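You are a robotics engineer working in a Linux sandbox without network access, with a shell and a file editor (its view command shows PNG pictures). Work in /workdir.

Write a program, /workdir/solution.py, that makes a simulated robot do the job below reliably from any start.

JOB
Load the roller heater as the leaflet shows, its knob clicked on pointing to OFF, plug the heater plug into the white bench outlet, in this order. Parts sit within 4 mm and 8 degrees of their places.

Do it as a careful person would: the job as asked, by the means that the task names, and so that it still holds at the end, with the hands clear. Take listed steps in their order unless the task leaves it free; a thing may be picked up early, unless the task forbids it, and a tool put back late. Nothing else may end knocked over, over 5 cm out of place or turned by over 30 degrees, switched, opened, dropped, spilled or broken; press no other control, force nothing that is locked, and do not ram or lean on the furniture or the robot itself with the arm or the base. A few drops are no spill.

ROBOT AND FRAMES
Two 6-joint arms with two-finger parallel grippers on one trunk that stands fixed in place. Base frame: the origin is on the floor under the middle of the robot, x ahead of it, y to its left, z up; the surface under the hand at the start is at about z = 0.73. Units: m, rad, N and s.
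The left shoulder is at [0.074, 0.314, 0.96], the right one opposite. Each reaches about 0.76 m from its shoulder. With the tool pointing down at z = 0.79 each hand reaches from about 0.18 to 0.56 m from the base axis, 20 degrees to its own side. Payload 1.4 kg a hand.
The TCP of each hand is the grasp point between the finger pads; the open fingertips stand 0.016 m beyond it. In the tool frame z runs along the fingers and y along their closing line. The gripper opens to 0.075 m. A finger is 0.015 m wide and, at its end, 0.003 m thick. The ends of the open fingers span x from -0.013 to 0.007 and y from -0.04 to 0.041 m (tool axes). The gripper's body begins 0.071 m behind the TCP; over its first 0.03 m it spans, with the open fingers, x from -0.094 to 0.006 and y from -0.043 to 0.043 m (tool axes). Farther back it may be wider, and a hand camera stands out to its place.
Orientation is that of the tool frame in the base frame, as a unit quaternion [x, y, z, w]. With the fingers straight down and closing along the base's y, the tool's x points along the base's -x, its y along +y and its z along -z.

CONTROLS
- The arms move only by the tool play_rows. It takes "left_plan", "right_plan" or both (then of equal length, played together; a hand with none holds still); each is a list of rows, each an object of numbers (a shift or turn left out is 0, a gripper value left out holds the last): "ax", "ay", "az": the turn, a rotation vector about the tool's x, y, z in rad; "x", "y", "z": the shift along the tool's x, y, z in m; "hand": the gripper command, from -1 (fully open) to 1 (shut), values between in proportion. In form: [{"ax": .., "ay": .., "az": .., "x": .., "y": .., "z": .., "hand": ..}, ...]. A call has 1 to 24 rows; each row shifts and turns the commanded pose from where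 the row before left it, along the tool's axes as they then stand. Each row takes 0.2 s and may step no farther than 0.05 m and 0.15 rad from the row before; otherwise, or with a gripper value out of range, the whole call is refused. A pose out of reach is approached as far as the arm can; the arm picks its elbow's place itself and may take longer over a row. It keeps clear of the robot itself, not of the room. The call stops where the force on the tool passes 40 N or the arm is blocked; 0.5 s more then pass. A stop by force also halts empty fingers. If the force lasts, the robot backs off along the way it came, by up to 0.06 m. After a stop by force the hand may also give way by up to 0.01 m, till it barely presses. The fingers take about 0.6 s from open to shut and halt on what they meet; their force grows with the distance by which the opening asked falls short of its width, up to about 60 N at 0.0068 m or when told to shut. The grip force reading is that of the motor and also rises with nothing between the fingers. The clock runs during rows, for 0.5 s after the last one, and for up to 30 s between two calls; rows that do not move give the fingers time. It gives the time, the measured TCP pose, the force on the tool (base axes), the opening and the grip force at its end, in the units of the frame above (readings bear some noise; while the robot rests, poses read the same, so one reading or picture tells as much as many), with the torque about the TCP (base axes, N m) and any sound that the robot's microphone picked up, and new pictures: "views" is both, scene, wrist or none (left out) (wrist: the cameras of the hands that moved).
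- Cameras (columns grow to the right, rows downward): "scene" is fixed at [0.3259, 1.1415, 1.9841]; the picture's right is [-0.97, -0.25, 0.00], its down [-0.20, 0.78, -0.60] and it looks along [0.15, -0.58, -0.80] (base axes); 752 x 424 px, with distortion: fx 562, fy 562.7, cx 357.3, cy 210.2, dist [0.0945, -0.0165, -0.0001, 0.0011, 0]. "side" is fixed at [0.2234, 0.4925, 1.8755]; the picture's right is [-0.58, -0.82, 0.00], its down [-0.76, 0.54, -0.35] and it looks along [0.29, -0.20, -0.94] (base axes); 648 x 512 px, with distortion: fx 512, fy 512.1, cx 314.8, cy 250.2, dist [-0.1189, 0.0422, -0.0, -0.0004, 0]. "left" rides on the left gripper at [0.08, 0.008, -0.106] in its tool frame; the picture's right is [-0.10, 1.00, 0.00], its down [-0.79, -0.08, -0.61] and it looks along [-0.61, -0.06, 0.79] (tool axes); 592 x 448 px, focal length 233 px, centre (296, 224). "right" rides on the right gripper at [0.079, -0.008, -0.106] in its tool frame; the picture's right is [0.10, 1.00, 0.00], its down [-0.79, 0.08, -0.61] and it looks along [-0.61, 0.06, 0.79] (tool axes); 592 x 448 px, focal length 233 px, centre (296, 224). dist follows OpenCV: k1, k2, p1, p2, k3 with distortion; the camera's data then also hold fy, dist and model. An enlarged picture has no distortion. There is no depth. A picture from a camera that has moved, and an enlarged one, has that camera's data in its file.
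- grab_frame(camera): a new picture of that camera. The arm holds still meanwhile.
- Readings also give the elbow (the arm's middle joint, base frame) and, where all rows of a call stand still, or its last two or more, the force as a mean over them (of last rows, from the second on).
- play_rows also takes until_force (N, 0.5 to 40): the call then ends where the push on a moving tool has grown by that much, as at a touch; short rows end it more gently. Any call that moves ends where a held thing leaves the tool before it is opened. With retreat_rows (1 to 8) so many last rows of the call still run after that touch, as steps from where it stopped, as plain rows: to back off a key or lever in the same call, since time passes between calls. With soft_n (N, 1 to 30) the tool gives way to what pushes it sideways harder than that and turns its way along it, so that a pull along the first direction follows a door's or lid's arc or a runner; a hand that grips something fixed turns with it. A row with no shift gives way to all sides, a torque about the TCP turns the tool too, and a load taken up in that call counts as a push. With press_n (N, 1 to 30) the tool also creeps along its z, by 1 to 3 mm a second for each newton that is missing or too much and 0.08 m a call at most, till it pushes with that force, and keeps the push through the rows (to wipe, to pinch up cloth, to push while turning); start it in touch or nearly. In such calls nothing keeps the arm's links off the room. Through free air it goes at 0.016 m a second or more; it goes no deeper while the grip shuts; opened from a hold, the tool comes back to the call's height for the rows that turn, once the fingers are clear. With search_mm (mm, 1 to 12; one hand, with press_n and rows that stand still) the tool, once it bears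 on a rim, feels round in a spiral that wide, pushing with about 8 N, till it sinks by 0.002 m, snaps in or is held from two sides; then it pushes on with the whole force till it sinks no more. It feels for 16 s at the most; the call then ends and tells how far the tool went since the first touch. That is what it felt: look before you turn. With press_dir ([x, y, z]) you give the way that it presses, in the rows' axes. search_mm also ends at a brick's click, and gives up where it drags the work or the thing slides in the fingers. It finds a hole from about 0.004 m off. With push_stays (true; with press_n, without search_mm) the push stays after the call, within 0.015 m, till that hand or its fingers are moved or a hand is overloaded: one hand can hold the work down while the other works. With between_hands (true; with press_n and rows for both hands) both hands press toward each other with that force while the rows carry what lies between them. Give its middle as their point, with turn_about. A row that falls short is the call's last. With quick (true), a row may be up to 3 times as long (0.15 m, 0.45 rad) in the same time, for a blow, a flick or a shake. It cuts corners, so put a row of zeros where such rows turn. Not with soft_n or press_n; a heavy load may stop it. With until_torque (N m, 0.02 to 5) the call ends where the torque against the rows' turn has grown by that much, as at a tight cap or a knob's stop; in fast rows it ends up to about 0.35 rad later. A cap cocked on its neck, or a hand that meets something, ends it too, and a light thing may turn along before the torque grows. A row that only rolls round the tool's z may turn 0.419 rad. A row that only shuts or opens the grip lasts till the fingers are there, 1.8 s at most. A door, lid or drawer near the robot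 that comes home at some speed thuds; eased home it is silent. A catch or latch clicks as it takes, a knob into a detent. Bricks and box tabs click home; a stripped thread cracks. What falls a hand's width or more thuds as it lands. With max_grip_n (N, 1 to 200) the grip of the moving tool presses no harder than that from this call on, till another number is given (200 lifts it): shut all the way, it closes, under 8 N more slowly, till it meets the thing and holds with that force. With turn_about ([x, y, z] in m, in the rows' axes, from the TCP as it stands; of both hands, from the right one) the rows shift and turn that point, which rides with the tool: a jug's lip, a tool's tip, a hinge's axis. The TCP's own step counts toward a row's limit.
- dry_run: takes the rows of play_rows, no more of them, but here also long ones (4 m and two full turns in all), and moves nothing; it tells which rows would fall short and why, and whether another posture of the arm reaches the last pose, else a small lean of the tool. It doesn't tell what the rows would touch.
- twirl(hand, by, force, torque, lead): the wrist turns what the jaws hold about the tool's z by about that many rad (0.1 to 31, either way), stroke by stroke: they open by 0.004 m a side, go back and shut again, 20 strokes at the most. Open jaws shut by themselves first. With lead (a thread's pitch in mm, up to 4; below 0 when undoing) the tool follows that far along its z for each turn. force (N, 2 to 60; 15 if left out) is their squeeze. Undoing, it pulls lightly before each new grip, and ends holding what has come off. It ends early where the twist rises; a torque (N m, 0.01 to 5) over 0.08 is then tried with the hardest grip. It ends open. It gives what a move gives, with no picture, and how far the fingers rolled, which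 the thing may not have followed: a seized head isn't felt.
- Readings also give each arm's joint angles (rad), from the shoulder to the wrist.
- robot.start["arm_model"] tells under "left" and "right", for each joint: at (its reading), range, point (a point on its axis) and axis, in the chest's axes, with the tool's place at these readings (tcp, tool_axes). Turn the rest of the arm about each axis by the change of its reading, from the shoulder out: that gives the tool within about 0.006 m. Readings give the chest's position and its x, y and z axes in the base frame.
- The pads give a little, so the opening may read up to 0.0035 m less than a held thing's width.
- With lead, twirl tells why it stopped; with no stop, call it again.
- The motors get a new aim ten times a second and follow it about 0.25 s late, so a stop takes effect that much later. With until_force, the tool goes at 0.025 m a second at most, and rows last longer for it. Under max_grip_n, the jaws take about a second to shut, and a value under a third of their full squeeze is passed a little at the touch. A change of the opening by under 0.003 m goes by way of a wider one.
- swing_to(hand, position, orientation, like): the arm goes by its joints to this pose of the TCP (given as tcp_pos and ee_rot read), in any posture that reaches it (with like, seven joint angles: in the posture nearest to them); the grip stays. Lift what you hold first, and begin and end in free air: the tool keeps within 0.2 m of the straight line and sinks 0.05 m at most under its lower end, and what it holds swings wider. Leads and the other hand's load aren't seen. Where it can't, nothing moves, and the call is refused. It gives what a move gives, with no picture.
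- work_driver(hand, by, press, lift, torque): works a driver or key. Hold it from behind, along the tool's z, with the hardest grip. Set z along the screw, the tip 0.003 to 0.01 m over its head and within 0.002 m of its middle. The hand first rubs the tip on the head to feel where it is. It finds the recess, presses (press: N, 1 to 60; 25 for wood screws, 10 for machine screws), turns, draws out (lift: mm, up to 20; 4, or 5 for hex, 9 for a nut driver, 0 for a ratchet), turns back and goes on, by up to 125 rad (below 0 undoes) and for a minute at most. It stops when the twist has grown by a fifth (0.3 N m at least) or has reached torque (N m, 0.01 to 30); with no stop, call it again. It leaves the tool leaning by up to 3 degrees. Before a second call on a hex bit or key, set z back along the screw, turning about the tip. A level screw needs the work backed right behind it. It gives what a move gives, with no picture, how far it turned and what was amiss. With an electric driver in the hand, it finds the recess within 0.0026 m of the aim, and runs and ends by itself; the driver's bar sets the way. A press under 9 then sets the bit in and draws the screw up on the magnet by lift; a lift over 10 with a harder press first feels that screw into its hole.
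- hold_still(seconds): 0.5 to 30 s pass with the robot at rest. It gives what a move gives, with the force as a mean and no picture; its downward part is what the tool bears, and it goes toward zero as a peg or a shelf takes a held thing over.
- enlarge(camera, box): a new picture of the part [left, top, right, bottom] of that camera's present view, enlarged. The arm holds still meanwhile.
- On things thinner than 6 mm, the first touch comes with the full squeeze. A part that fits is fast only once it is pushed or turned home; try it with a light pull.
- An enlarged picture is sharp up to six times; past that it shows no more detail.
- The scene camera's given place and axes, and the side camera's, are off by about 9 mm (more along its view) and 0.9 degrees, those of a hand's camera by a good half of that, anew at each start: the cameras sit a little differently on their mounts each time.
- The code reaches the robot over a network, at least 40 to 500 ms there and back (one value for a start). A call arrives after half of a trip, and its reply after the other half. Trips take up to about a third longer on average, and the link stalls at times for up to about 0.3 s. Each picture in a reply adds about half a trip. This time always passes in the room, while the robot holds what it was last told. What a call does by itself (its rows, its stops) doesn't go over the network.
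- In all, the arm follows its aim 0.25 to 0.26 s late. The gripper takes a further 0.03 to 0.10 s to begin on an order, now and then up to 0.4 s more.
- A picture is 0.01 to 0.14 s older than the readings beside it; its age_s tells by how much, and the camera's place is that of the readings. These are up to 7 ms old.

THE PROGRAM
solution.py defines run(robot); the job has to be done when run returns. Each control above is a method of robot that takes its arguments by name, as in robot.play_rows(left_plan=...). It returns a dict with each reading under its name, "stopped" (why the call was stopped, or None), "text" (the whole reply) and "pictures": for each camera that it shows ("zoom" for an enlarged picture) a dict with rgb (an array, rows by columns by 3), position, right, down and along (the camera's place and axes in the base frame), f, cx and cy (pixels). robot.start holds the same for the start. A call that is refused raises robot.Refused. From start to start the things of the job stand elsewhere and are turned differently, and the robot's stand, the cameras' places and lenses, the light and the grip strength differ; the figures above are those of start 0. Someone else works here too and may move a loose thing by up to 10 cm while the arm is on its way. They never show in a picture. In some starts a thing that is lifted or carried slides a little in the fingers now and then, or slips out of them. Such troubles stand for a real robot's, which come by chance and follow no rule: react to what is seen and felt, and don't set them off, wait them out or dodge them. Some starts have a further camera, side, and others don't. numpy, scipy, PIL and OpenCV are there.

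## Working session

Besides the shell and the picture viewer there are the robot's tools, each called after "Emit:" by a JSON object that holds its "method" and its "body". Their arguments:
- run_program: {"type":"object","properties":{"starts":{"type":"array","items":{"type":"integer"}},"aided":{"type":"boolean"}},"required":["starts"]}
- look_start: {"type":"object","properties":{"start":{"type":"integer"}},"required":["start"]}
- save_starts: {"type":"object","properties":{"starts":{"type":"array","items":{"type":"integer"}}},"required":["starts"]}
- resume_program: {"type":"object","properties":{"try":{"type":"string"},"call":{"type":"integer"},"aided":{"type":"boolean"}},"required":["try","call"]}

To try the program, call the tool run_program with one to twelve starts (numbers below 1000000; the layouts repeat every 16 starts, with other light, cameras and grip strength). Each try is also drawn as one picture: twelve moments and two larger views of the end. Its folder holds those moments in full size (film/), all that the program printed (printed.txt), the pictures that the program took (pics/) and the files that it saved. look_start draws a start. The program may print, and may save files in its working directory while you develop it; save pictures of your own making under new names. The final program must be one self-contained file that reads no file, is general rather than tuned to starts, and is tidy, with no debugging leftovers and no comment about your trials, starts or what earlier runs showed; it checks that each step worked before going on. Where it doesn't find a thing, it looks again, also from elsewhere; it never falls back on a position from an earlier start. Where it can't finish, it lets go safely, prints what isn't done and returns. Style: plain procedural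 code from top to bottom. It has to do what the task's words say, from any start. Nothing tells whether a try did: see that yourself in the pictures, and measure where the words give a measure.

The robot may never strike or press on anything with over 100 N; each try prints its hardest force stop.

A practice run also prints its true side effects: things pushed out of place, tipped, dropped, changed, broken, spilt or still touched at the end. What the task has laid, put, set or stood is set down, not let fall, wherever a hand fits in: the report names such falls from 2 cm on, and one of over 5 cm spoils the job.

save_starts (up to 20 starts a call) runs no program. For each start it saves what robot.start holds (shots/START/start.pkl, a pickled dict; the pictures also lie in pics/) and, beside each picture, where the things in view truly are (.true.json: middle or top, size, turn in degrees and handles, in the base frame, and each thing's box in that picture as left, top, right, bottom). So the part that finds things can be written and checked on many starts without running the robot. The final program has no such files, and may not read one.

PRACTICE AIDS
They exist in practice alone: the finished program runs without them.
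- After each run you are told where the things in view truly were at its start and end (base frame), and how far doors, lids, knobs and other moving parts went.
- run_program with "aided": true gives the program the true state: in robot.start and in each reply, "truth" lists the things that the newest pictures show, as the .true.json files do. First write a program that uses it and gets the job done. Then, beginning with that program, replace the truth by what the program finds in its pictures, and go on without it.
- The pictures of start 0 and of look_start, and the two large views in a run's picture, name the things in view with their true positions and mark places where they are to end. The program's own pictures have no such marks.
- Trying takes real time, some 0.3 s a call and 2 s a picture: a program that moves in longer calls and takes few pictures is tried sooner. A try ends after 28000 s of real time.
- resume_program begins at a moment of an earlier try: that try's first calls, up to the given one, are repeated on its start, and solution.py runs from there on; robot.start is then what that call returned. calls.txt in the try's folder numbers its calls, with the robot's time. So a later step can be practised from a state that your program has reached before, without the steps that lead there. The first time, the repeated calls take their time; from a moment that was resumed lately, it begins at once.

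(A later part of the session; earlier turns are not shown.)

```bash
cd /workdir; wc -l src/*; cat src/10_base* src/20_arm* src/25_shapes*
```

```text
    96 src/10_base.py
   127 src/20_arm.py
   130 src/25_shapes.py
   315 src/30_vision.py
   263 src/35_move.py
   129 src/40_calib.py
   198 src/42_find.py
   115 src/44_things.py
   126 src/45_survey.py
   138 src/55_plan.py
   269 src/60_handle.py
   116 src/70_jobs.py
   144 src/80_plug.py
    29 src/90_run.py
  2195 total
"""Load the roller heater as its leaflet shows and plug it into the bench outlet.

The arms' readings are several millimetres and degrees off, so both arms are first calibrated by looking at
the heater with their hand cameras. Everything else is found in hand-camera pictures too: first roughly, by
colour in a picture laid flat on a level plane, then exactly, by fitting the edges of a simple model.
Poses are 4 x 4 matrices in the base frame; lengths are in metres and angles in radians.
"""
import cv2
import numpy as np
from scipy.spatial.transform import Rotation

AXES = np.eye(3)
UP = AXES[2]
DEGREE = np.pi / 180
BENCH_Z = 0.73

ARMS = {}     # per hand: commanded pose, latest readings, calibration and what it carries
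WORLD = {}    # what has been found: the heater, the outlet and the loose things


# ---------------------------------------------------------------- geometry

def unit(v):
    v = np.asarray(v, float)
    return v / np.maximum(np.linalg.norm(v, axis=-1, keepdims=True), 1e-12)


def wrapped(angle):
    return (angle + np.pi) % (2 * np.pi) - np.pi


def pose_at(place=(0, 0, 0), turn=(0, 0, 0)):
    pose = np.eye(4)
    pose[:3, :3] = cv2.Rodrigues(np.array(turn, float))[0]
    pose[:3, 3] = place
    return pose


def inverse(pose):
    return np.linalg.inv(pose)


def carried(pose, points):
    """Points given in the frame of one or many poses, in the outer frame."""
    return np.asarray(points, float) @ np.swapaxes(pose[..., :3, :3], -1, -2) + (
        pose[..., None, :3, 3] if np.ndim(points) > 1 else pose[..., :3, 3])


def shifted(pose, shift):
    result = np.array(pose)
    result[..., :3, 3] += shift
    return result


def nudged(pose, change):
    """The pose shifted by change[:3] and turned about its own origin by change[3:], in base axes."""
    result = pose_at(pose[:3, 3] + change[:3], change[3:])
    result[:3, :3] = result[:3, :3] @ pose[:3, :3]
    return result


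def change_to(goal, pose):
    """The change that nudges pose to goal; works on many poses at once."""
    turn = goal[..., :3, :3] @ np.swapaxes(pose[..., :3, :3], -1, -2)
    return np.concatenate([goal[..., :3, 3] - pose[..., :3, 3], Rotation.from_matrix(turn).as_rotvec()], -1)


def yaw_of(pose):
    return np.arctan2(pose[1, 0], pose[0, 0])


def upright(pose):
    return pose[2, 2] > 0.9


def tool_pose(place, heading, pitch, roll=0.0):
    """Fingers down, leaning by pitch toward heading; the hand camera then stands on the far side from it."""
    angles = np.stack(np.broadcast_arrays(heading, np.pi - np.asarray(pitch), roll), -1)
    pose = np.zeros(angles.shape[:-1] + (4, 4))
    pose[..., :3, :3] = Rotation.from_euler("ZYZ", angles).as_matrix()
    pose[..., :3, 3] = place
    pose[..., 3, 3] = 1
    return pose


def combinations(*choices):
    return [grid.ravel() for grid in np.meshgrid(*choices, indexing="ij")]


def straight(start, goal, step=0.03, turn_step=0.1):
    """Poses along the straight way to goal, without the start."""
    change = change_to(goal, start)
    count = int(np.ceil(max(np.linalg.norm(change[:3]) / step, np.linalg.norm(change[3:]) / turn_step, 1e-3)))
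    return np.array([nudged(start, change * (k + 1) / count) for k in range(count)])


# ---------------------------------------------------------------- the arms' kinematics

SHOULDER = {"left": np.array([0.06, 0.3, 0.96]), "right": np.array([0.06, -0.3, 0.96])}
SHOULDER_OUT, UPPER_ARM, FOREARM, FOREARM_BEND, WRIST_LINK = 0.02, 0.264, 0.25224, 0.2402, 0.074
STRAIGHT_ELBOW = np.pi - FOREARM_BEND
TOOL_LENGTH, TOOL_SIDE = 0.1663, 0.044
JOINT_LOW = np.array([-1.45, -1.40, 0.25, -1.45, -1.45, -1.96])
JOINT_HIGH = np.array([1.45, 1.95, 2.75, 1.45, 1.45, 1.96])
STIFFNESS = np.array([78, 78, 78, 9.5, 9.5, 9.5])
WRIST_BEND = 0.2    # how far a wrist joint may be commanded past where it is held
LINK_WEIGHTS = np.array([11.8, 9.8, 4.4, 3.9, 6.9])
COVER_WEIGHT = 1.4    # newtons; the other things are too light to bend the arm


def chain(hand, joints):
    """The tool's pose and the torque of gravity about each joint, for one or many sets of joint angles."""
    swing, lift, elbow, nod, side, roll = (joints[..., k, None] for k in range(6))
    out = np.cos(swing) * [1, 0, 0] + np.sin(swing) * [0, 1, 0]
    across = np.cos(swing) * [0, 1, 0] - np.sin(swing) * [1, 0, 0]
    fore = elbow - lift - np.pi / 2
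    wrist = np.cos(fore - nod) * out + np.sin(fore - nod) * UP
    normal = np.sin(fore - nod) * out - np.cos(fore - nod) * UP
    z = np.cos(side) * wrist + np.sin(side) * across
    sideways = np.cos(side) * across - np.sin(side) * wrist
    x = np.cos(roll) * normal + np.sin(roll) * sideways
    y = np.cos(roll) * sideways - np.sin(roll) * normal
    at_lift = SHOULDER[hand] + SHOULDER_OUT * out
    at_elbow = at_lift + UPPER_ARM * (np.sin(lift) * out + np.cos(lift) * UP)
    at_nod = at_elbow + FOREARM * (np.cos(fore + FOREARM_BEND) * out + np.sin(fore + FOREARM_BEND) * UP)
    at_side = at_nod + WRIST_LINK * wrist
    tcp = at_side + TOOL_LENGTH * z + TOOL_SIDE * x
    pose = np.zeros(joints.shape[:-1] + (4, 4))
    pose[..., :3, :] = np.stack([x, y, z, tcp], -1)
    pose[..., 3, 3] = 1
    centres = [(at_lift + at_elbow) / 2, (at_elbow + at_nod) / 2, (at_nod + at_side) / 2, at_side + 0.04 * z,
               at_side + 0.07 * z]
    hinges = [(at_lift, across), (at_elbow, -across), (at_nod, across), (at_side, -normal), (at_side, z)]
    torques = np.zeros(joints.shape)
    for k, (place, axis) in enumerate(hinges):
        lever = sum(weight * (centre - place) for weight, centre in zip(LINK_WEIGHTS[k:], centres[k:]))
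        torques[..., k + 1] = lever[..., 0] * axis[..., 1] - lever[..., 1] * axis[..., 0]
    return pose, torques


def joints_for(hand, pose):
    """Joint angles for one or many tool poses; beyond reach, those of the stretched arm."""
    x, z = pose[..., :3, 0], pose[..., :3, 2]
    wrist = pose[..., :3, 3] - TOOL_LENGTH * z - TOOL_SIDE * x - SHOULDER[hand]
    swing = np.arctan2(wrist[..., 1], wrist[..., 0])
    x_out, z_out = (v[..., 0] * np.cos(swing) + v[..., 1] * np.sin(swing) for v in (x, z))
    x_across, z_across = (v[..., 1] * np.cos(swing) - v[..., 0] * np.sin(swing) for v in (x, z))
    side = np.arcsin(np.clip(z_across, -1, 1))
    slope = np.arctan2(z[..., 2], z_out)
    roll = np.arctan2(x_across / np.maximum(np.cos(side), 1e-6), x_out * np.sin(slope) - x[..., 2] * np.cos(slope))
    out = np.hypot(wrist[..., 0], wrist[..., 1]) - SHOULDER_OUT - WRIST_LINK * np.cos(slope)
    height = wrist[..., 2] - WRIST_LINK * np.sin(slope)
    span = np.clip(np.hypot(out, height), 0.02, UPPER_ARM + FOREARM - 1e-9)
    lift = np.pi / 2 - np.arctan2(height, out) - np.arccos(
        (UPPER_ARM ** 2 + span ** 2 - FOREARM ** 2) / (2 * UPPER_ARM * span))
    elbow = np.arccos((UPPER_ARM ** 2 + FOREARM ** 2 - span ** 2) / (2 * UPPER_ARM * FOREARM)) - FOREARM_BEND
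    return np.stack([swing, lift, elbow, wrapped(elbow - lift - np.pi / 2 - slope), side, roll], -1)


def joint_errors(hand, joints, errors):
    """True less read joint angles: a fixed offset and a sag under the arm's own weight."""
    return errors[:6] + errors[6:12] * chain(hand, joints)[1]


def trunk_pose(errors):
    """How the trunk truly stands: a little lower than read, and leaning."""
    chest = pose_at(SHOULDER["left"][2] * UP)
    return nudged(chest, np.r_[0, 0, errors[18:21], 0]) @ inverse(chest)


def true_pose(hand, read, errors=None):
    errors = ARMS[hand]["errors"] if errors is None else errors
    joints = joints_for(hand, read)
    return trunk_pose(errors) @ chain(hand, joints + joint_errors(hand, joints, errors))[0]


def true_joints(hand, pose):
    return joints_for(hand, inverse(trunk_pose(ARMS[hand]["errors"])) @ pose)


def read_joints(hand, pose):
    """What the joints read when the tool truly has this pose."""
    joints = true_joints(hand, pose)
    return joints - joint_errors(hand, joints, ARMS[hand]["errors"])


def joint_room(hand, pose):
    """How far the joint nearest to its limit is from it; below zero out of reach or too near the robot's body."""
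    joints = read_joints(hand, pose)
    camera = carried(chain(hand, joints)[0], ARMS[hand]["mount"][:3, 3])
    room = np.minimum(np.minimum(joints - JOINT_LOW, JOINT_HIGH - joints).min(-1),
                      15 * (camera[..., 0] - np.where(camera[..., 2] < 0.88, 0.194, 0.162)))
    return np.where(true_joints(hand, pose)[..., 2] > STRAIGHT_ELBOW - 0.01, -1.0, room)


def bends_at(hand, joints, offset):
    """How far each soft joint gives way to one newton along each axis, at a place that rides with the tool."""
    places = (chain(hand, joints[..., None, :] + np.vstack([np.zeros(6), 1e-6 * np.eye(6)]))[0] @ offset)[..., :3, 3]
    return (places[..., 1:, :] - places[..., :1, :]) / 1e-6 / STIFFNESS[:, None]


def weight_in(hand):
    load = ARMS[hand]["load"]
    return COVER_WEIGHT if load is not None and load["kind"] == "cover" else 0.0


def command_for(hand, pose):
    """The command that brings the tool truly to one or many poses, with the load that it carries."""
    joints = read_joints(hand, pose)
    if weight_in(hand):
        joints = joints + weight_in(hand) * bends_at(hand, joints, ARMS[hand]["load"]["offset"])[..., 2]
    return chain(hand, joints)[0]


def tool_of(hand):
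    """The tool's true pose now."""
    return true_pose(hand, ARMS[hand]["read"])


def azimuth(hand, place):
    return np.arctan2(place[1] - SHOULDER[hand][1], place[0] - SHOULDER[hand][0])


# ---------------------------------------------------------------- shapes

# Sections of a finger: height along the tool's z, the x of its back edge, its thickness.
FINGER = [(0.016, -0.005, 0.003), (-0.003, -0.018, 0.005), (-0.058, -0.07, 0.026)]
FINGERTIP = (0.005, 0.0016, 0.016)

# The heater's frame: on the bench under the middle of the dark plate, x to the back row, y away from the knob.
PLATE_X, PLATE_Y, PLATE_Z = 0.0799, 0.1109, 0.04
BODY_X, BODY_Y, BODY_Z, BAND_Z = 0.092, (-0.188, 0.122), 0.0362, 0.0216
WELL, WELL_RADIUS = (0.045, -0.151), 0.0205
SHAFT, SHAFT_TOP = (-0.045, -0.151), 0.048
PEG_TOP = 0.0895
LEAFLET = (0.08, 0.23, 0, BENCH_Z + 0.3, (0.29, 0.2))    # the room that is kept free for its stand
ROWS = {"large": {"x": 0.049, "count": 4, "pitch": 0.055, "peg": 0.0115, "tip": 0.0089},
        "medium": {"x": -0.005, "count": 4, "pitch": 0.055, "peg": 0.0085, "tip": 0.006},
        "small": {"x": -0.052, "count": 5, "pitch": 0.043, "peg": 0.006, "tip": 0.0035}}
PEGS = [(kind, row["x"], (k - (row["count"] - 1) / 2) * row["pitch"])
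        for kind, row in ROWS.items() for k in range(row["count"])]
# Where the foot of each part comes to rest, and how far above that it first meets the heater.
SEAT_Z = {"large": 0.042, "medium": 0.042, "small": 0.042, "knob": BODY_Z, "pot": BAND_Z, "cover": BODY_Z}
ENTRY = {"large": 0.0475, "medium": 0.0475, "small": 0.0475, "knob": 0.01, "pot": 0.015, "cover": 0.068,
         "plug": 0.021}


def heater_edges(eye):
    plate = rectangle(-PLATE_X, PLATE_X, -PLATE_Y, PLATE_Y, PLATE_Z, 0.006, (24, 16), 1)
    plate[facing(plate, eye), 2] = BODY_Z
    body = rectangle(-BODY_X, BODY_X, *BODY_Y, BODY_Z, 0.015, (28, 16), -1)
    body[facing(body, eye), 2] = BAND_Z
    rows = [plate, body, ring([*WELL, BODY_Z], WELL_RADIUS, 16, 1)]
    for kind, x, y in PEGS:
        rows += [flanks(x, y, ROWS[kind]["peg"], PLATE_Z + 0.012, PEG_TOP - 0.008, eye, 4),
                 ring([x, y, PEG_TOP], ROWS[kind]["tip"], 10)]
    rows = np.vstack(rows)
    pegs = [(x, y, ROWS[kind]["peg"], PLATE_Z, PEG_TOP) for kind, x, y in PEGS]
    return rows[~behind_posts(rows[:, :3], eye, pegs)]


# Round things, each in a frame at the middle of its foot: radius and height.
ROUND = {"large": (0.0187, 0.062), "medium": (0.0148, 0.062), "small": (0.0118, 0.062),
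         "pot": (0.02, 0.044), "knob": (0.015, 0.018)}
POINTER = (0.001, 0.014, 0.0015)


def round_edges(kind, eye):
    radius, height = ROUND[kind]
    top, foot = ring([0, 0, height - 0.0007], radius - 0.0001, 28), ring([0, 0, 0.0003], radius - 0.0001, 28)
    rows = [top[facing(top, eye) == (eye[2] < height)], foot[facing(foot, eye) == (eye[2] > 0)]]
    if kind in ROWS:
        rows.append(flanks(0, 0, radius - 0.0011, 0.008, height - 0.008, eye, 12))
    else:
        rows.append(flanks(0, 0, radius, 0.002, height - 0.002, eye, 8))
    if eye[2] > height + 0.01:
        if kind == "knob":
            rows.append(rectangle(*POINTER[:2], -POINTER[2], POINTER[2], height, 0.0005, (2, 10), -1))
        else:
            rows.append(ring([0, 0, height], 0.0166, 32, -1) if kind == "pot" else ring([0, 0, height], 0.004, 10, -1))
    return np.vstack(rows)


# The cover's frame is at the middle of its foot, with y along the handle: half sizes of the box and the handle.
COVER, HANDLE = (0.0851, 0.1164, 0.039), (0.0077, 0.0348, 0.0097)
HANDLE_Z = 0.0884


def handle_edges(eye):
    """The handle's outline, about its own middle."""
    return box_outline((0, 0, 0), HANDLE, 0.0037, eye, (4, 14, 6), -1)


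def cover_edges(eye):
    """The whole cover's outline, about the middle of the handle."""
    box = box_outline((0, 0, COVER[2] - HANDLE_Z), COVER, 0.006, eye, (16, 20, 8), -1)
    return np.vstack([box[~behind_box(box, eye, (0, 0, 0), HANDLE)], handle_edges(eye)])


# The frames of the outlet and the plug meet when it is plugged in: z out of the outlet, x toward the round pin.
OUTLET_Z, OUTLET_PLATE, OUTLET_BASE, OUTLET_RING = 0.036, 0.04, 0.06, 0.025
ROUND_PIN, BLADES = (0.0079, 0.0), [(-0.004, -0.00635), (-0.004, 0.00635)]
PLUG = (0.0138, 0.0128, 0.01485)    # half sizes of the body
PIN_LENGTH, BLADE_LENGTH = 0.021, 0.0162


def outlet_edges(eye):
    return np.vstack([ring([0, 0, 0], OUTLET_RING, 32, 1), ring([*ROUND_PIN, 0], 0.0028, 12, 1),
                      box_outline((0, 0, -0.004), (OUTLET_PLATE, OUTLET_PLATE, 0.004), 0.002, eye, (10, 10, 1))] +
                     [rectangle(x - 0.0038, x + 0.0038, y - 0.0013, y + 0.0013, 0, 0.0002, (1, 5), 1)
                      for x, y in BLADES])


def plug_body_edges(eye):
    return box_outline((0, 0, PLUG[2]), PLUG, 0.0035, eye, (10, 10, 10), 1)


def behind_plug(rows, eye):
    return behind_box(rows, eye, (0, 0, PLUG[2]), PLUG)


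def filled_outlet_edges(eye):
    rows = np.vstack([outlet_edges(eye), ring([0, 0, 0], OUTLET_RING, 31, 1)])
    return rows[~behind_plug(rows, eye) & (np.hypot(rows[:, 0], rows[:, 1]) > PLUG[0])]


def plug_edges(eye):
    pins = np.vstack([flanks(*ROUND_PIN, 0.00235, 0.002 - PIN_LENGTH, -0.001, eye, 8)] +
                     [box_outline((*blade, -BLADE_LENGTH / 2), (0.0032, 0.0007, BLADE_LENGTH / 2), 0.0002, eye, (2, 0, 4))
                      for blade in BLADES])
    return np.vstack([plug_body_edges(eye), pins[~behind_plug(pins, eye)]])


LEAN = 9 * DEGREE    # a round thing that is let go leaning so far rights itself
COUNTS = {"large": 4, "medium": 4, "small": 5, "pot": 1, "knob": 1, "cover": 1, "outlet": 1, "plug": 1}


def resting_poses(kind):
    """The ways in which a thing can rest on the bench, with its middle over the origin; the usual way first."""
    on_its_side = pose_at(turn=(0, -np.pi / 2, 0))
    if kind == "plug":
        return [shifted(on_its_side @ pose_at((0, 0, -PLUG[2]), k * np.pi / 2 * UP), PLUG[k % 2] * UP) for k in range(4)]
    if kind == "cover":
        return [pose_at()]
    radius, height = ROUND[kind]
    leaning = pose_at(radius * np.sin(LEAN) * UP, (0, LEAN, 0))
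    return [pose_at(), leaning, shifted(on_its_side, (height / 2, 0, radius))]


def model_of(kind):
    return {"outlet": outlet_edges, "plug": plug_edges}.get(kind, lambda eye: round_edges(kind, eye))
```

```bash
cd /workdir; cat src/35_move* src/55_plan*
```

```text
# ---------------------------------------------------------------- moving

OPEN_GAP = 0.075
SWING_PLAY = 0.0018    # backlash of the first joint, which no weight takes up
UNEXPLORED = [(0.6, 0.3, 0, 0.5, 0.9, 0, BENCH_Z + 0.105)]    # an obstacle as high as anything on the bench
ANY_ROLLER = [(0.6, 0.3, 0, 0.5, 0.9, 0, BENCH_Z + 0.055)]    # a roller may have been moved to anywhere


def take_readings(reply):
    heard = reply["text"].partition("heard:")[2].partition("\n")[0]
    if "snap" in heard or "pop" in heard:
        WORLD["clicked"] = heard.rfind("snap") > heard.rfind("pop")
    for hand, arm in ARMS.items():
        arm["raw"] = pose_at(reply[hand + "_tcp_pos"], Rotation.from_quat(reply[hand + "_ee_rot"]).as_rotvec())
        joints = joints_for(hand, arm["raw"])
        arm["swing"] = np.clip(arm.get("swing", joints[0]), joints[0] - SWING_PLAY, joints[0] + SWING_PLAY)
        arm["read"] = chain(hand, np.r_[arm["swing"], joints[1:]])[0]
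        arm["joints"] = reply[hand + "_joint angles"]
        arm["gap"] = reply[hand + "_finger_gap"]
        arm["force"] = np.array(reply[hand + "_wrist_force"])
        slipped = f"({hand} hand): the held thing left the tool" in (reply.get("stopped") or "")
        if arm["load"] is not None and (slipped or arm["gap"] < arm["load"]["width"] - 0.008):
            note("lost", hand, arm["load"]["kind"], arm["gap"], tool_of(hand)[:3, 3])  #DBG
            note_fall(hand)


def begin(start):
    WORLD.clear()
    WORLD.update(heater=pose_at((1, 0, BENCH_Z)), things=[], unexplored=UNEXPLORED, lost=None, clicked=False)
    for hand in SHOULDER:
        ARMS[hand] = {"errors": USUAL_ERRORS, "fingertips": [], "sightings": [], "lag": np.zeros(6), "load": None,
                      "unsure": False, "bench colour": np.array([90.0, 130.0, 120.0])}
    take_readings(start)
    for hand, arm in ARMS.items():
        picture = start["pictures"][hand]
        arm["mount"] = inverse(arm["raw"]) @ given_pose(picture)
        arm["picture size"], arm["f"] = picture["rgb"].shape[1::-1], picture["f"]
        arm["command"] = arm["read"]


def play(robot, hand, commands, gap=None, leash=0.025, **options):
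    """Take the commanded pose through these poses, one a row, as long as the arm follows. Gives the last reply."""
    arm = ARMS[hand]
    for first in range(0, len(commands), 24):
        rows = []
        for command in commands[first:first + 24]:
            step = inverse(arm["command"]) @ command
            values = np.r_[step[:3, 3], Rotation.from_matrix(step[:3, :3]).as_rotvec()]
            rows.append(dict(zip(("x", "y", "z", "ax", "ay", "az"), values.tolist())))
            arm["command"] = command
        if gap is not None:
            rows[0]["hand"] = float(np.clip(1 - 2 * gap / OPEN_GAP, -1, 1))
        reply = robot.play_rows(**{hand + "_plan": rows}, **options)
        take_readings(reply)
        if reply["stopped"] or "out of reach" in reply["text"]:
            arm.update(command=arm["read"], lag=np.zeros(6), unsure=True)
            note("resync", hand, reply["stopped"], arm["force"])  #DBG
            break
        if np.linalg.norm((arm["read"] - arm["command"])[:3, 3]) > leash + 0.012 * weight_in(hand):
            arm["unsure"] = True
            note("astray", hand, change_to(arm["read"], arm["command"]) * 1e3, arm["force"])  #DBG
            break
    return reply


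def follow(robot, hand, stretches, speed=0.2, gap=None, **options):
    """Follow stretches of true tool poses, easing into and out of each. Gives the last reply."""
    arm = ARMS[hand]
    commands = [arm["command"]]
    for stretch in stretches:
        aims = [nudged(pose, arm["lag"]) for pose in command_for(hand, stretch)]
        poses = np.array([commands[-1]] + aims)
        changes = change_to(poses[1:], poses[:-1])
        lengths = np.max([np.linalg.norm(changes[:, :3], axis=1), np.linalg.norm(changes[:, 3:], axis=1) / 3.2,
                          np.abs(np.diff(joints_for(hand, poses), axis=0)).max(1) / 5], 0)
        marks = np.r_[0, np.cumsum(lengths + 1e-9)]
        count = int(np.ceil(1.45 * marks[-1] / (0.2 * speed)))
        time = np.arange(1, count + 1) / count
        for mark in marks[-1] * (0.25 * time + 0.75 * np.sin(time * np.pi / 2) ** 2) * (1 - 1e-9):
            k = min(np.searchsorted(marks, mark), len(changes)) - 1
            commands.append(nudged(poses[k], changes[k] * (mark - marks[k]) / (marks[k + 1] - marks[k])))
    return play(robot, hand, commands[1:] + commands[-1:], gap, **options)


def move(robot, hand, goal, speed=0.12, gap=None, **options):
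    """Go straight to a true pose. Tells whether nothing stopped the move."""
    return not follow(robot, hand, [goal[None]], speed, gap, **options)["stopped"]


def settle(robot, hand, goal, tolerance=0.0008, tries=3, back=UP):
    """Come down to rest at a pose in spite of the joints' friction, by coming in anew with a corrected aim."""
    if not move(robot, hand, goal, 0.08):
        return False
    for attempt in range(tries + 1):
        miss = change_to(goal, tool_of(hand))
        note("settle", hand, attempt, miss * 1e3)  #DBG
        there = np.linalg.norm(miss[:2]) < tolerance and abs(miss[2]) < max(tolerance, 0.003)
        if there or attempt == tries or np.linalg.norm(miss[:3]) > 0.016:
            break
        ARMS[hand]["lag"] = ARMS[hand]["lag"] + miss * [0.9, 0.9, 0.7, 0.7, 0.7, 0.7]
        if follow(robot, hand, [shifted(goal, 0.011 * back)[None], goal[None]], 0.06)["stopped"]:
            return False
    return np.linalg.norm(miss[:3]) < 0.006


def set_gap(robot, hand, gap):
    play(robot, hand, [ARMS[hand]["command"]], gap)


def grip(robot, hand, force):
    """Shut the fingers and give the width that they hold."""
    play(robot, hand, [ARMS[hand]["command"]] * 2, 0.0, max_grip_n=force)
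    return ARMS[hand]["gap"]


# ---------------------------------------------------------------- keeping clear of things
# An obstacle is an upright block with round corners: x, y, yaw, half length, half width, corner radius, top.

def hand_points(hand, gap):
    """Points on the surface of the hand and its camera, in the tool's frame."""
    heights, backs, thicknesses = np.array(FINGER[::-1]).T
    points = []
    for z in (0.016, 0.009, 0.001, -0.009, -0.02, -0.032, -0.045, -0.058):
        back, thick = np.interp(z, heights, backs), np.interp(z, heights, thicknesses)
        points += [(x, sign * (gap / 2 + y), z) for x in np.linspace(back, 0.006, 2 + int((0.006 - back) / 0.014))
                   for y in (0, thick) for sign in (-1, 1)]
    for z, wide in ((-0.068, max(gap / 2 + 0.028, 0.044)), (-0.09, 0.044)):
        points += [(x, y, z) for x in (-0.094, 0.007) for y in np.linspace(-wide, wide, 9)]
        points += [(x, y, z) for x in np.linspace(-0.08, -0.008, 5) for y in (-wide, wide)]
    points += [(0.03 * np.cos(a) - TOOL_SIDE, 0.03 * np.sin(a), z) for a in np.arange(8) * np.pi / 4
               for z in (-0.12, -0.16, -0.2)]
    mount = ARMS[hand]["mount"]
    camera = carried(mount, np.transpose(combinations((-0.011, 0, 0.011), (-0.011, 0.011), (-0.022, 0))))
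    rod = np.linspace((-0.01, 0, -0.125), camera.mean(0), 9)
    return np.vstack([points, camera, rod + (0, 0, 0.005)])


def distances(points, obstacles):
    """For each point, how far it is from the nearest obstacle or the bench; below zero inside one."""
    points = np.asarray(points, np.float32)
    result = points[..., 2] - BENCH_Z
    low, high = points.reshape(-1, 3).min(0), points.reshape(-1, 3).max(0)
    for x, y, yaw, length, width, radius, top in np.asarray(obstacles).tolist():
        size = length + width + radius + 0.03
        if top < low[2] - 0.03 or not (low[0] - size < x < high[0] + size and low[1] - size < y < high[1] + size):
            continue
        near = points[..., 2] < top + 0.03
        dx, dy, dz = (points[near] - np.float32([x, y, top])).T
        a = np.abs(dx * np.cos(yaw) + dy * np.sin(yaw)) - length
        b = np.abs(dy * np.cos(yaw) - dx * np.sin(yaw)) - width
        side = np.hypot(np.maximum(a, 0), np.maximum(b, 0)) + np.minimum(np.maximum(a, b), 0) - radius
        away = np.hypot(np.maximum(side, 0), np.maximum(dz, 0)) + np.minimum(np.maximum(side, dz), 0)
        result[near] = np.minimum(result[near], away)
    return np.minimum(result, 0.03)


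def clearance(poses, points, obstacles):
    return distances(carried(poses, points), obstacles).min(-1)


def block(pose, length, width, radius, top, centre=(0, 0)):
    return (*carried(pose, (*centre, 0))[:2], yaw_of(pose), length, width, radius, top)


def heater_blocks():
    heater = WORLD["heater"]
    body = block(heater, BODY_X - 0.015, (BODY_Y[1] - BODY_Y[0]) / 2 - 0.015, 0.015, heater[2, 3] + BODY_Z,
                 (0, sum(BODY_Y) / 2))
    return [body, block(heater, PLATE_X, PLATE_Y, 0, heater[2, 3] + PLATE_Z)] + [
        block(heater, 0, 0, ROWS[kind]["peg"], heater[2, 3] + PEG_TOP, (x, y)) for kind, x, y in PEGS]


def obstacles(but=None):
    """The heater, the leaflet behind it and all things that are not in a hand, but this one."""
    found = heater_blocks() + [block(WORLD["heater"], *LEAFLET)] + WORLD["unexplored"]
    for thing in WORLD["things"]:
        if thing is not but and thing["state"] != "held":
            found += blocks_of(thing)
    return found


def raised(hand, pose, level):
    """The pose lifted to a level, and drawn in toward the shoulder as far as that takes."""
    inward = unit((SHOULDER[hand] - pose[:3, 3]) * [1, 1, 0])
    if level <= pose[2, 3]:
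        return pose
    trials = np.array([shifted(pose, (level - pose[2, 3]) * UP + draw * inward) for draw in np.arange(0, 0.1, 0.004)])
    return trials[(joint_room(hand, trials) > min(joint_room(hand, pose), 0) - 1e-6).argmax()]


def way_between(hand, start, goal, gap):
    """Stretches up, over and down that keep the hand and its load clear of everything, or None."""
    load = ARMS[hand]["load"]
    points = np.vstack([hand_points(hand, gap)] + ([] if load is None else [carried(load["offset"], points_of(load["kind"]))]))
    blocks, least_room = obstacles() + ANY_ROLLER, min(joint_room(hand, start), 0) - 0.06
    for needed in (0.029, 0.02, 0.01)[not weight_in(hand):]:
        for level in np.arange(min(start[2, 3], goal[2, 3]), max(start[2, 3], goal[2, 3]) + 0.2, 0.015):
            top, over = raised(hand, start, level), raised(hand, goal, level)
            ends = joints_for(hand, np.array([top, over]))
            count = 3 + int(np.abs(ends[1] - ends[0]).max() / 0.04)
            arc = chain(hand, np.linspace(*ends, count))[0]
            if joint_room(hand, arc).min() > least_room and clearance(arc, points, blocks).min() >= needed:
                return [top[None]] * (top is not start) + [arc[1:]] + [goal[None]] * (over is not goal)
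    return None


def drawn_in(hand, pose):
    return shifted(pose, 0.1 * unit((SHOULDER[hand] - pose[:3, 3]) * [1, 1, 0]) + 0.03 * UP)


def way_to(hand, goal, gap):
    """A clear way from here to a goal, if need be by way of poses nearer to the robot, or None."""
    start = tool_of(hand)
    back, ahead = drawn_in(hand, start), drawn_in(hand, goal)
    for stops in ([], [ahead], [back], [back, ahead], [rest_pose(hand)], [back, rest_pose(hand), ahead]):
        legs = [way_between(hand, *ends, gap) for ends in zip([start] + stops, stops + [goal])]
        if all(legs):
            return sum(legs, [])
    return None


def travel(robot, hand, goal, gap=None, speed=0.2):
    """Go to a true pose by a clear way. Tells whether the tool got there."""
    arm = ARMS[hand]
    way = way_to(hand, goal, max(arm["gap"], gap or 0))
    if way is None:
        note("no way", hand, goal[:3, 3])  #DBG
        return False
    arm["lag"] = np.zeros(6)
    if follow(robot, hand, way, speed, gap)["stopped"] or np.linalg.norm((tool_of(hand) - goal)[:3, 3]) > 0.04:
        return False
    if arm["unsure"]:
        renew_command(robot, hand, command_for(hand, goal))
    return np.linalg.norm((tool_of(hand) - goal)[:3, 3]) < 0.02


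def renew_command(robot, hand, command):
    """In free air, set the commanded pose outright, since stops and pressing have moved it by an unknown bit."""
    arm = ARMS[hand]
    note("renew", change_to(arm["read"], command) * 1e3)  #DBG
    try:
        take_readings(robot.swing_to(hand=hand, position=command[:3, 3].tolist(), like=list(arm["joints"]),
                                     orientation=Rotation.from_matrix(command[:3, :3]).as_quat().tolist()))
    except robot.Refused:
        note("refused")  #DBG
        return
    note("renewed", change_to(arm["read"], command) * 1e3)  #DBG
    arm.update(command=command, unsure=False)


def rest_pose(hand):
    side = 1 if hand == "left" else -1
    return tool_pose((0.25, 0.52 * side, 0.98), 0.5 * side, 0.0)


def park(robot, hand):
    return np.linalg.norm((rest_pose(hand) - tool_of(hand))[:3, 3]) < 0.03 or travel(robot, hand, rest_pose(hand))


def other(hand):
    return "right" if hand == "left" else "left"


# ---------------------------------------------------------------- choosing grasps
# A table of grasps gives for each: the tool's pose in the thing's frame as it closes ("tool") and once the pads
# have turned the thing square to them ("hold"), the width gripped, the fingers' gap before that, and a dislike.

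SKEW_LEAD = 0.009    # in a skew grasp the lower finger has to touch first, or the upper one rides up on the rim
LEAVING_SLACK = 0.006    # how much wider than a thing the fingers open to let it go


def symmetries_of(kind):
    """Turns about its own axis that leave a thing as good as before."""
    count = 36 if kind in ROWS or kind == "pot" else 2 if kind == "cover" else 1
    return tool_pose((0, 0, 0), np.arange(count) * 2 * np.pi / count, np.pi)


def grasp_table(contact, heading, pitch, roll, beyond, width, dislike, slack=0.014):
    """Grasps that meet the thing at a point of contact, which lies by beyond past the TCP."""
    heading, pitch, roll = (angle * DEGREE for angle in np.broadcast_arrays(heading, pitch, roll))
    skew = np.abs(roll) < 1
    tool = tool_pose(contact, heading, pitch, roll)
    hold = tool_pose(contact, heading, np.where(skew, np.arctan2(np.sin(pitch) * np.cos(roll), np.cos(pitch)), pitch),
                     roll * ~skew)
    back = -np.reshape(beyond, (-1, 1))
    aside = SKEW_LEAD * np.tan(roll * skew)[:, None] * tool[:, :3, 1]
    return {"tool": shifted(tool, back * tool[:, :3, 2] + aside), "hold": shifted(hold, back * hold[:, :3, 2]),
            "width": width + 0 * pitch, "gap": np.minimum(width + slack + 0 * pitch, OPEN_GAP), "dislike": dislike}


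def over_floor(floor, pitch, beyond):
    """The height of the point of contact at which the fingertips end at this floor."""
    return floor + (FINGERTIP[2] - beyond) * np.cos(pitch * DEGREE) + FINGERTIP[0] * np.sin(pitch * DEGREE)


def usual_grasps(kind):
    if kind == "cover":
        way, pitch, beyond = combinations((0, 1, 2), np.arange(12, 77, 4), (0.008, 0.011))
        contact = np.c_[0 * way, -0.02 * (way > 1), over_floor(2 * COVER[2] + 0.0035, pitch, beyond)]
        return grasp_table(contact, 90 * (way > 0), pitch, 0, beyond, np.where(way > 0, 2 * HANDLE[0], 2 * HANDLE[1]),
                           ((pitch - 36) / 16) ** 2 + 100 * beyond + way / 4)
    if kind == "plug":
        heading, lean, beyond, slack = combinations((0, 90, 180, 270), np.arange(25, 56, 5), (0.008, 0.012), (0.014, 0.008))
        return grasp_table((0, 0, 0.008), heading, 90 + lean, 0, beyond, np.where(heading % 180, 2 * PLUG[0], 2 * PLUG[1]),
                           np.abs(lean - 45) / 20 + 100 * (beyond - 0.008) + 150 * (0.014 - slack), slack)
    radius, height = ROUND[kind]
    if kind == "knob":
        heading, pitch = combinations(np.arange(0, 360, 10), np.arange(0, 56, 5))
        return grasp_table(np.outer(over_floor(0.0045, pitch, 0.009), UP), heading, pitch, 0, 0.009, 2 * radius,
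                           np.abs(pitch - 20) / 30)
    pitch, beyond, down = combinations(np.arange(10, 71, 4), (0, 0.005, 0.01), (0.012, 0.006))
    return grasp_table(np.outer(height - down, UP), 0, pitch, 0, beyond, 2 * radius,
                       np.abs(pitch - 34) / 40 + 150 * beyond + 150 * (0.012 - down))


def all_grasps(kind, pose):
    """The usual grasps and more: skew ones for a thing that stands far off, and all round one that has fallen."""
    tables = [usual_grasps(kind)]
    if kind == "plug":
        heading, pitch, roll = combinations((0, 90, 180, 270), np.arange(45, 136, 15), (0, 180))
        width = np.where(heading % 180, 2 * PLUG[0], 2 * PLUG[1])
        tables.append(grasp_table((0, 0, PLUG[2]), heading, pitch, roll, 0.01, width, 1 + 0 * pitch))
    elif kind in ROWS and upright(pose):
        radius, height = ROUND[kind]
        heading, pitch, roll, beyond = combinations((0, 3, 7), np.arange(53, 78, 3), np.r_[-45:-19:5, 20:46:5], (0.003, 0.006, 0.009))
        down = 0.008 + (radius + 0.003) * np.tan(np.abs(roll) * DEGREE)
        tables.append(grasp_table(np.outer(height - down, UP), heading, pitch, roll, beyond, 2 * radius,
                                  np.abs(roll) / 12 + 250 * (beyond - 0.003), 0.014 + 0.0005 * np.abs(roll)))
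    elif kind in ROUND and not upright(pose):
        radius, height = ROUND[kind]
        pitch, roll, beyond = combinations(np.r_[36:64:4, 70:141:10], (0, 180), (0.006, 0.011))
        contact = np.outer(height * np.where(pitch < 65, 0.7, 0.5), UP)
        tables.append(grasp_table(contact, 0, pitch, roll, beyond, 2 * radius, 100 * beyond))
        roll, beyond = combinations((-90, 90), (0.006, 0.011))
        tables.append(grasp_table((0, 0, height / 2), 0, 90, roll, beyond, height, 1 + 100 * beyond))
    return {name: np.concatenate([table[name] for table in tables]) for name in tables[0]}


def rating(hand, tools, gap, blocks, lift=0.008, least=0.0015):
    """How good tool poses are for coming down to them from lift above: zero at best, minus infinity at worst."""
    result = np.full(tools.shape[:-2], -np.inf)
    tools = tools.reshape(-1, 4, 4)
    joints = true_joints(hand, shifted(tools, lift * UP))
    index = np.flatnonzero(((joints > JOINT_LOW - 0.1) & (joints < JOINT_HIGH + 0.1)).all(1) & (tools[:, 2, 2] < -0.15))
    room = np.minimum(joint_room(hand, tools[index]), joint_room(hand, shifted(tools[index], lift * UP)))
    index, room = index[room > 0], room[room > 0]
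    if len(index):
        local = hand_points(hand, gap)
        points, tips = carried(tools[index], local), local[:, 2] > -0.015
        away = distances(points, blocks)
        touching = away.min(1) < least
        away[:, tips] = distances(points[:, tips] + 0.01 * UP, blocks)
        cost = (3 * np.log1p(np.exp(-away / 0.003).sum(1)) + 2 * np.exp(-room / 0.1)
                + 2 * np.exp(-(STRAIGHT_ELBOW - joints[index, 2]) ** 2 / 0.15) + 0.3 * (joints[index, 4:] ** 2).sum(1))
        result.flat[index] = np.where(touching, -np.inf, -cost)
    return result


def lift_for(kind, pose):
    """From how high above a pose a thing has to come straight down to it."""
    return ENTRY[kind] + 0.016 if upright(pose) and pose[2, 3] > BENCH_Z + 0.015 else 0.008


def ratings_at(hand, thing, pose, grasps, gaps):
    """These grasps of a thing at a pose, in each of its symmetric turns, with their ratings."""
    kind = thing["kind"]
    tools = pose @ symmetries_of(kind)[None] @ grasps[:, None]
    blocks = obstacles(but=thing) + (blocks_of(dict(thing, pose=pose))[:1] if kind == "cover" else [])
    rated = np.full(tools.shape[:2], -np.inf)
    for gap in np.unique(gaps):
        rated[gaps == gap] = rating(hand, tools[gaps == gap], min(gap, OPEN_GAP), blocks, lift_for(kind, pose))
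    return tools, rated


def takings(hand, thing, start, table):
    """Those grasps of a table that can take a thing at start, each with its best tool pose and its rating."""
    tools, rated = ratings_at(hand, thing, start, table["tool"], table["gap"])
    table = dict(table, tool=tools[np.arange(len(tools)), rated.argmax(1)], rating=rated.max(1) - table["dislike"])
    return {name: column[np.isfinite(table["rating"])] for name, column in table.items()}


def best_of(hand, thing, table, goal):
    """The row of these takings that serves best to put the thing at its goal, if it has one."""
    total = table["rating"]
    if not len(total):
        return {"rating": -np.inf}
    if goal is not None:
        total = total + ratings_at(hand, thing, goal, table["hold"], table["width"] + LEAVING_SLACK)[1].max(1)
    return dict({name: column[total.argmax()] for name, column in table.items()}, rating=total.max())


def best_grasp(hand, thing, start, goal=None):
    """The grasp that serves best to take a thing from start to goal. The plug has no goal when it is to be passed on."""
    kind = thing["kind"]
    best = best_of(hand, thing, takings(hand, thing, start, usual_grasps(kind)), goal)
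    if best["rating"] > -3 or kind == "plug" and goal is None:
        return best
    return max(best, best_of(hand, thing, takings(hand, thing, start, all_grasps(kind, start)), goal),
               key=lambda grasp: grasp["rating"])
```

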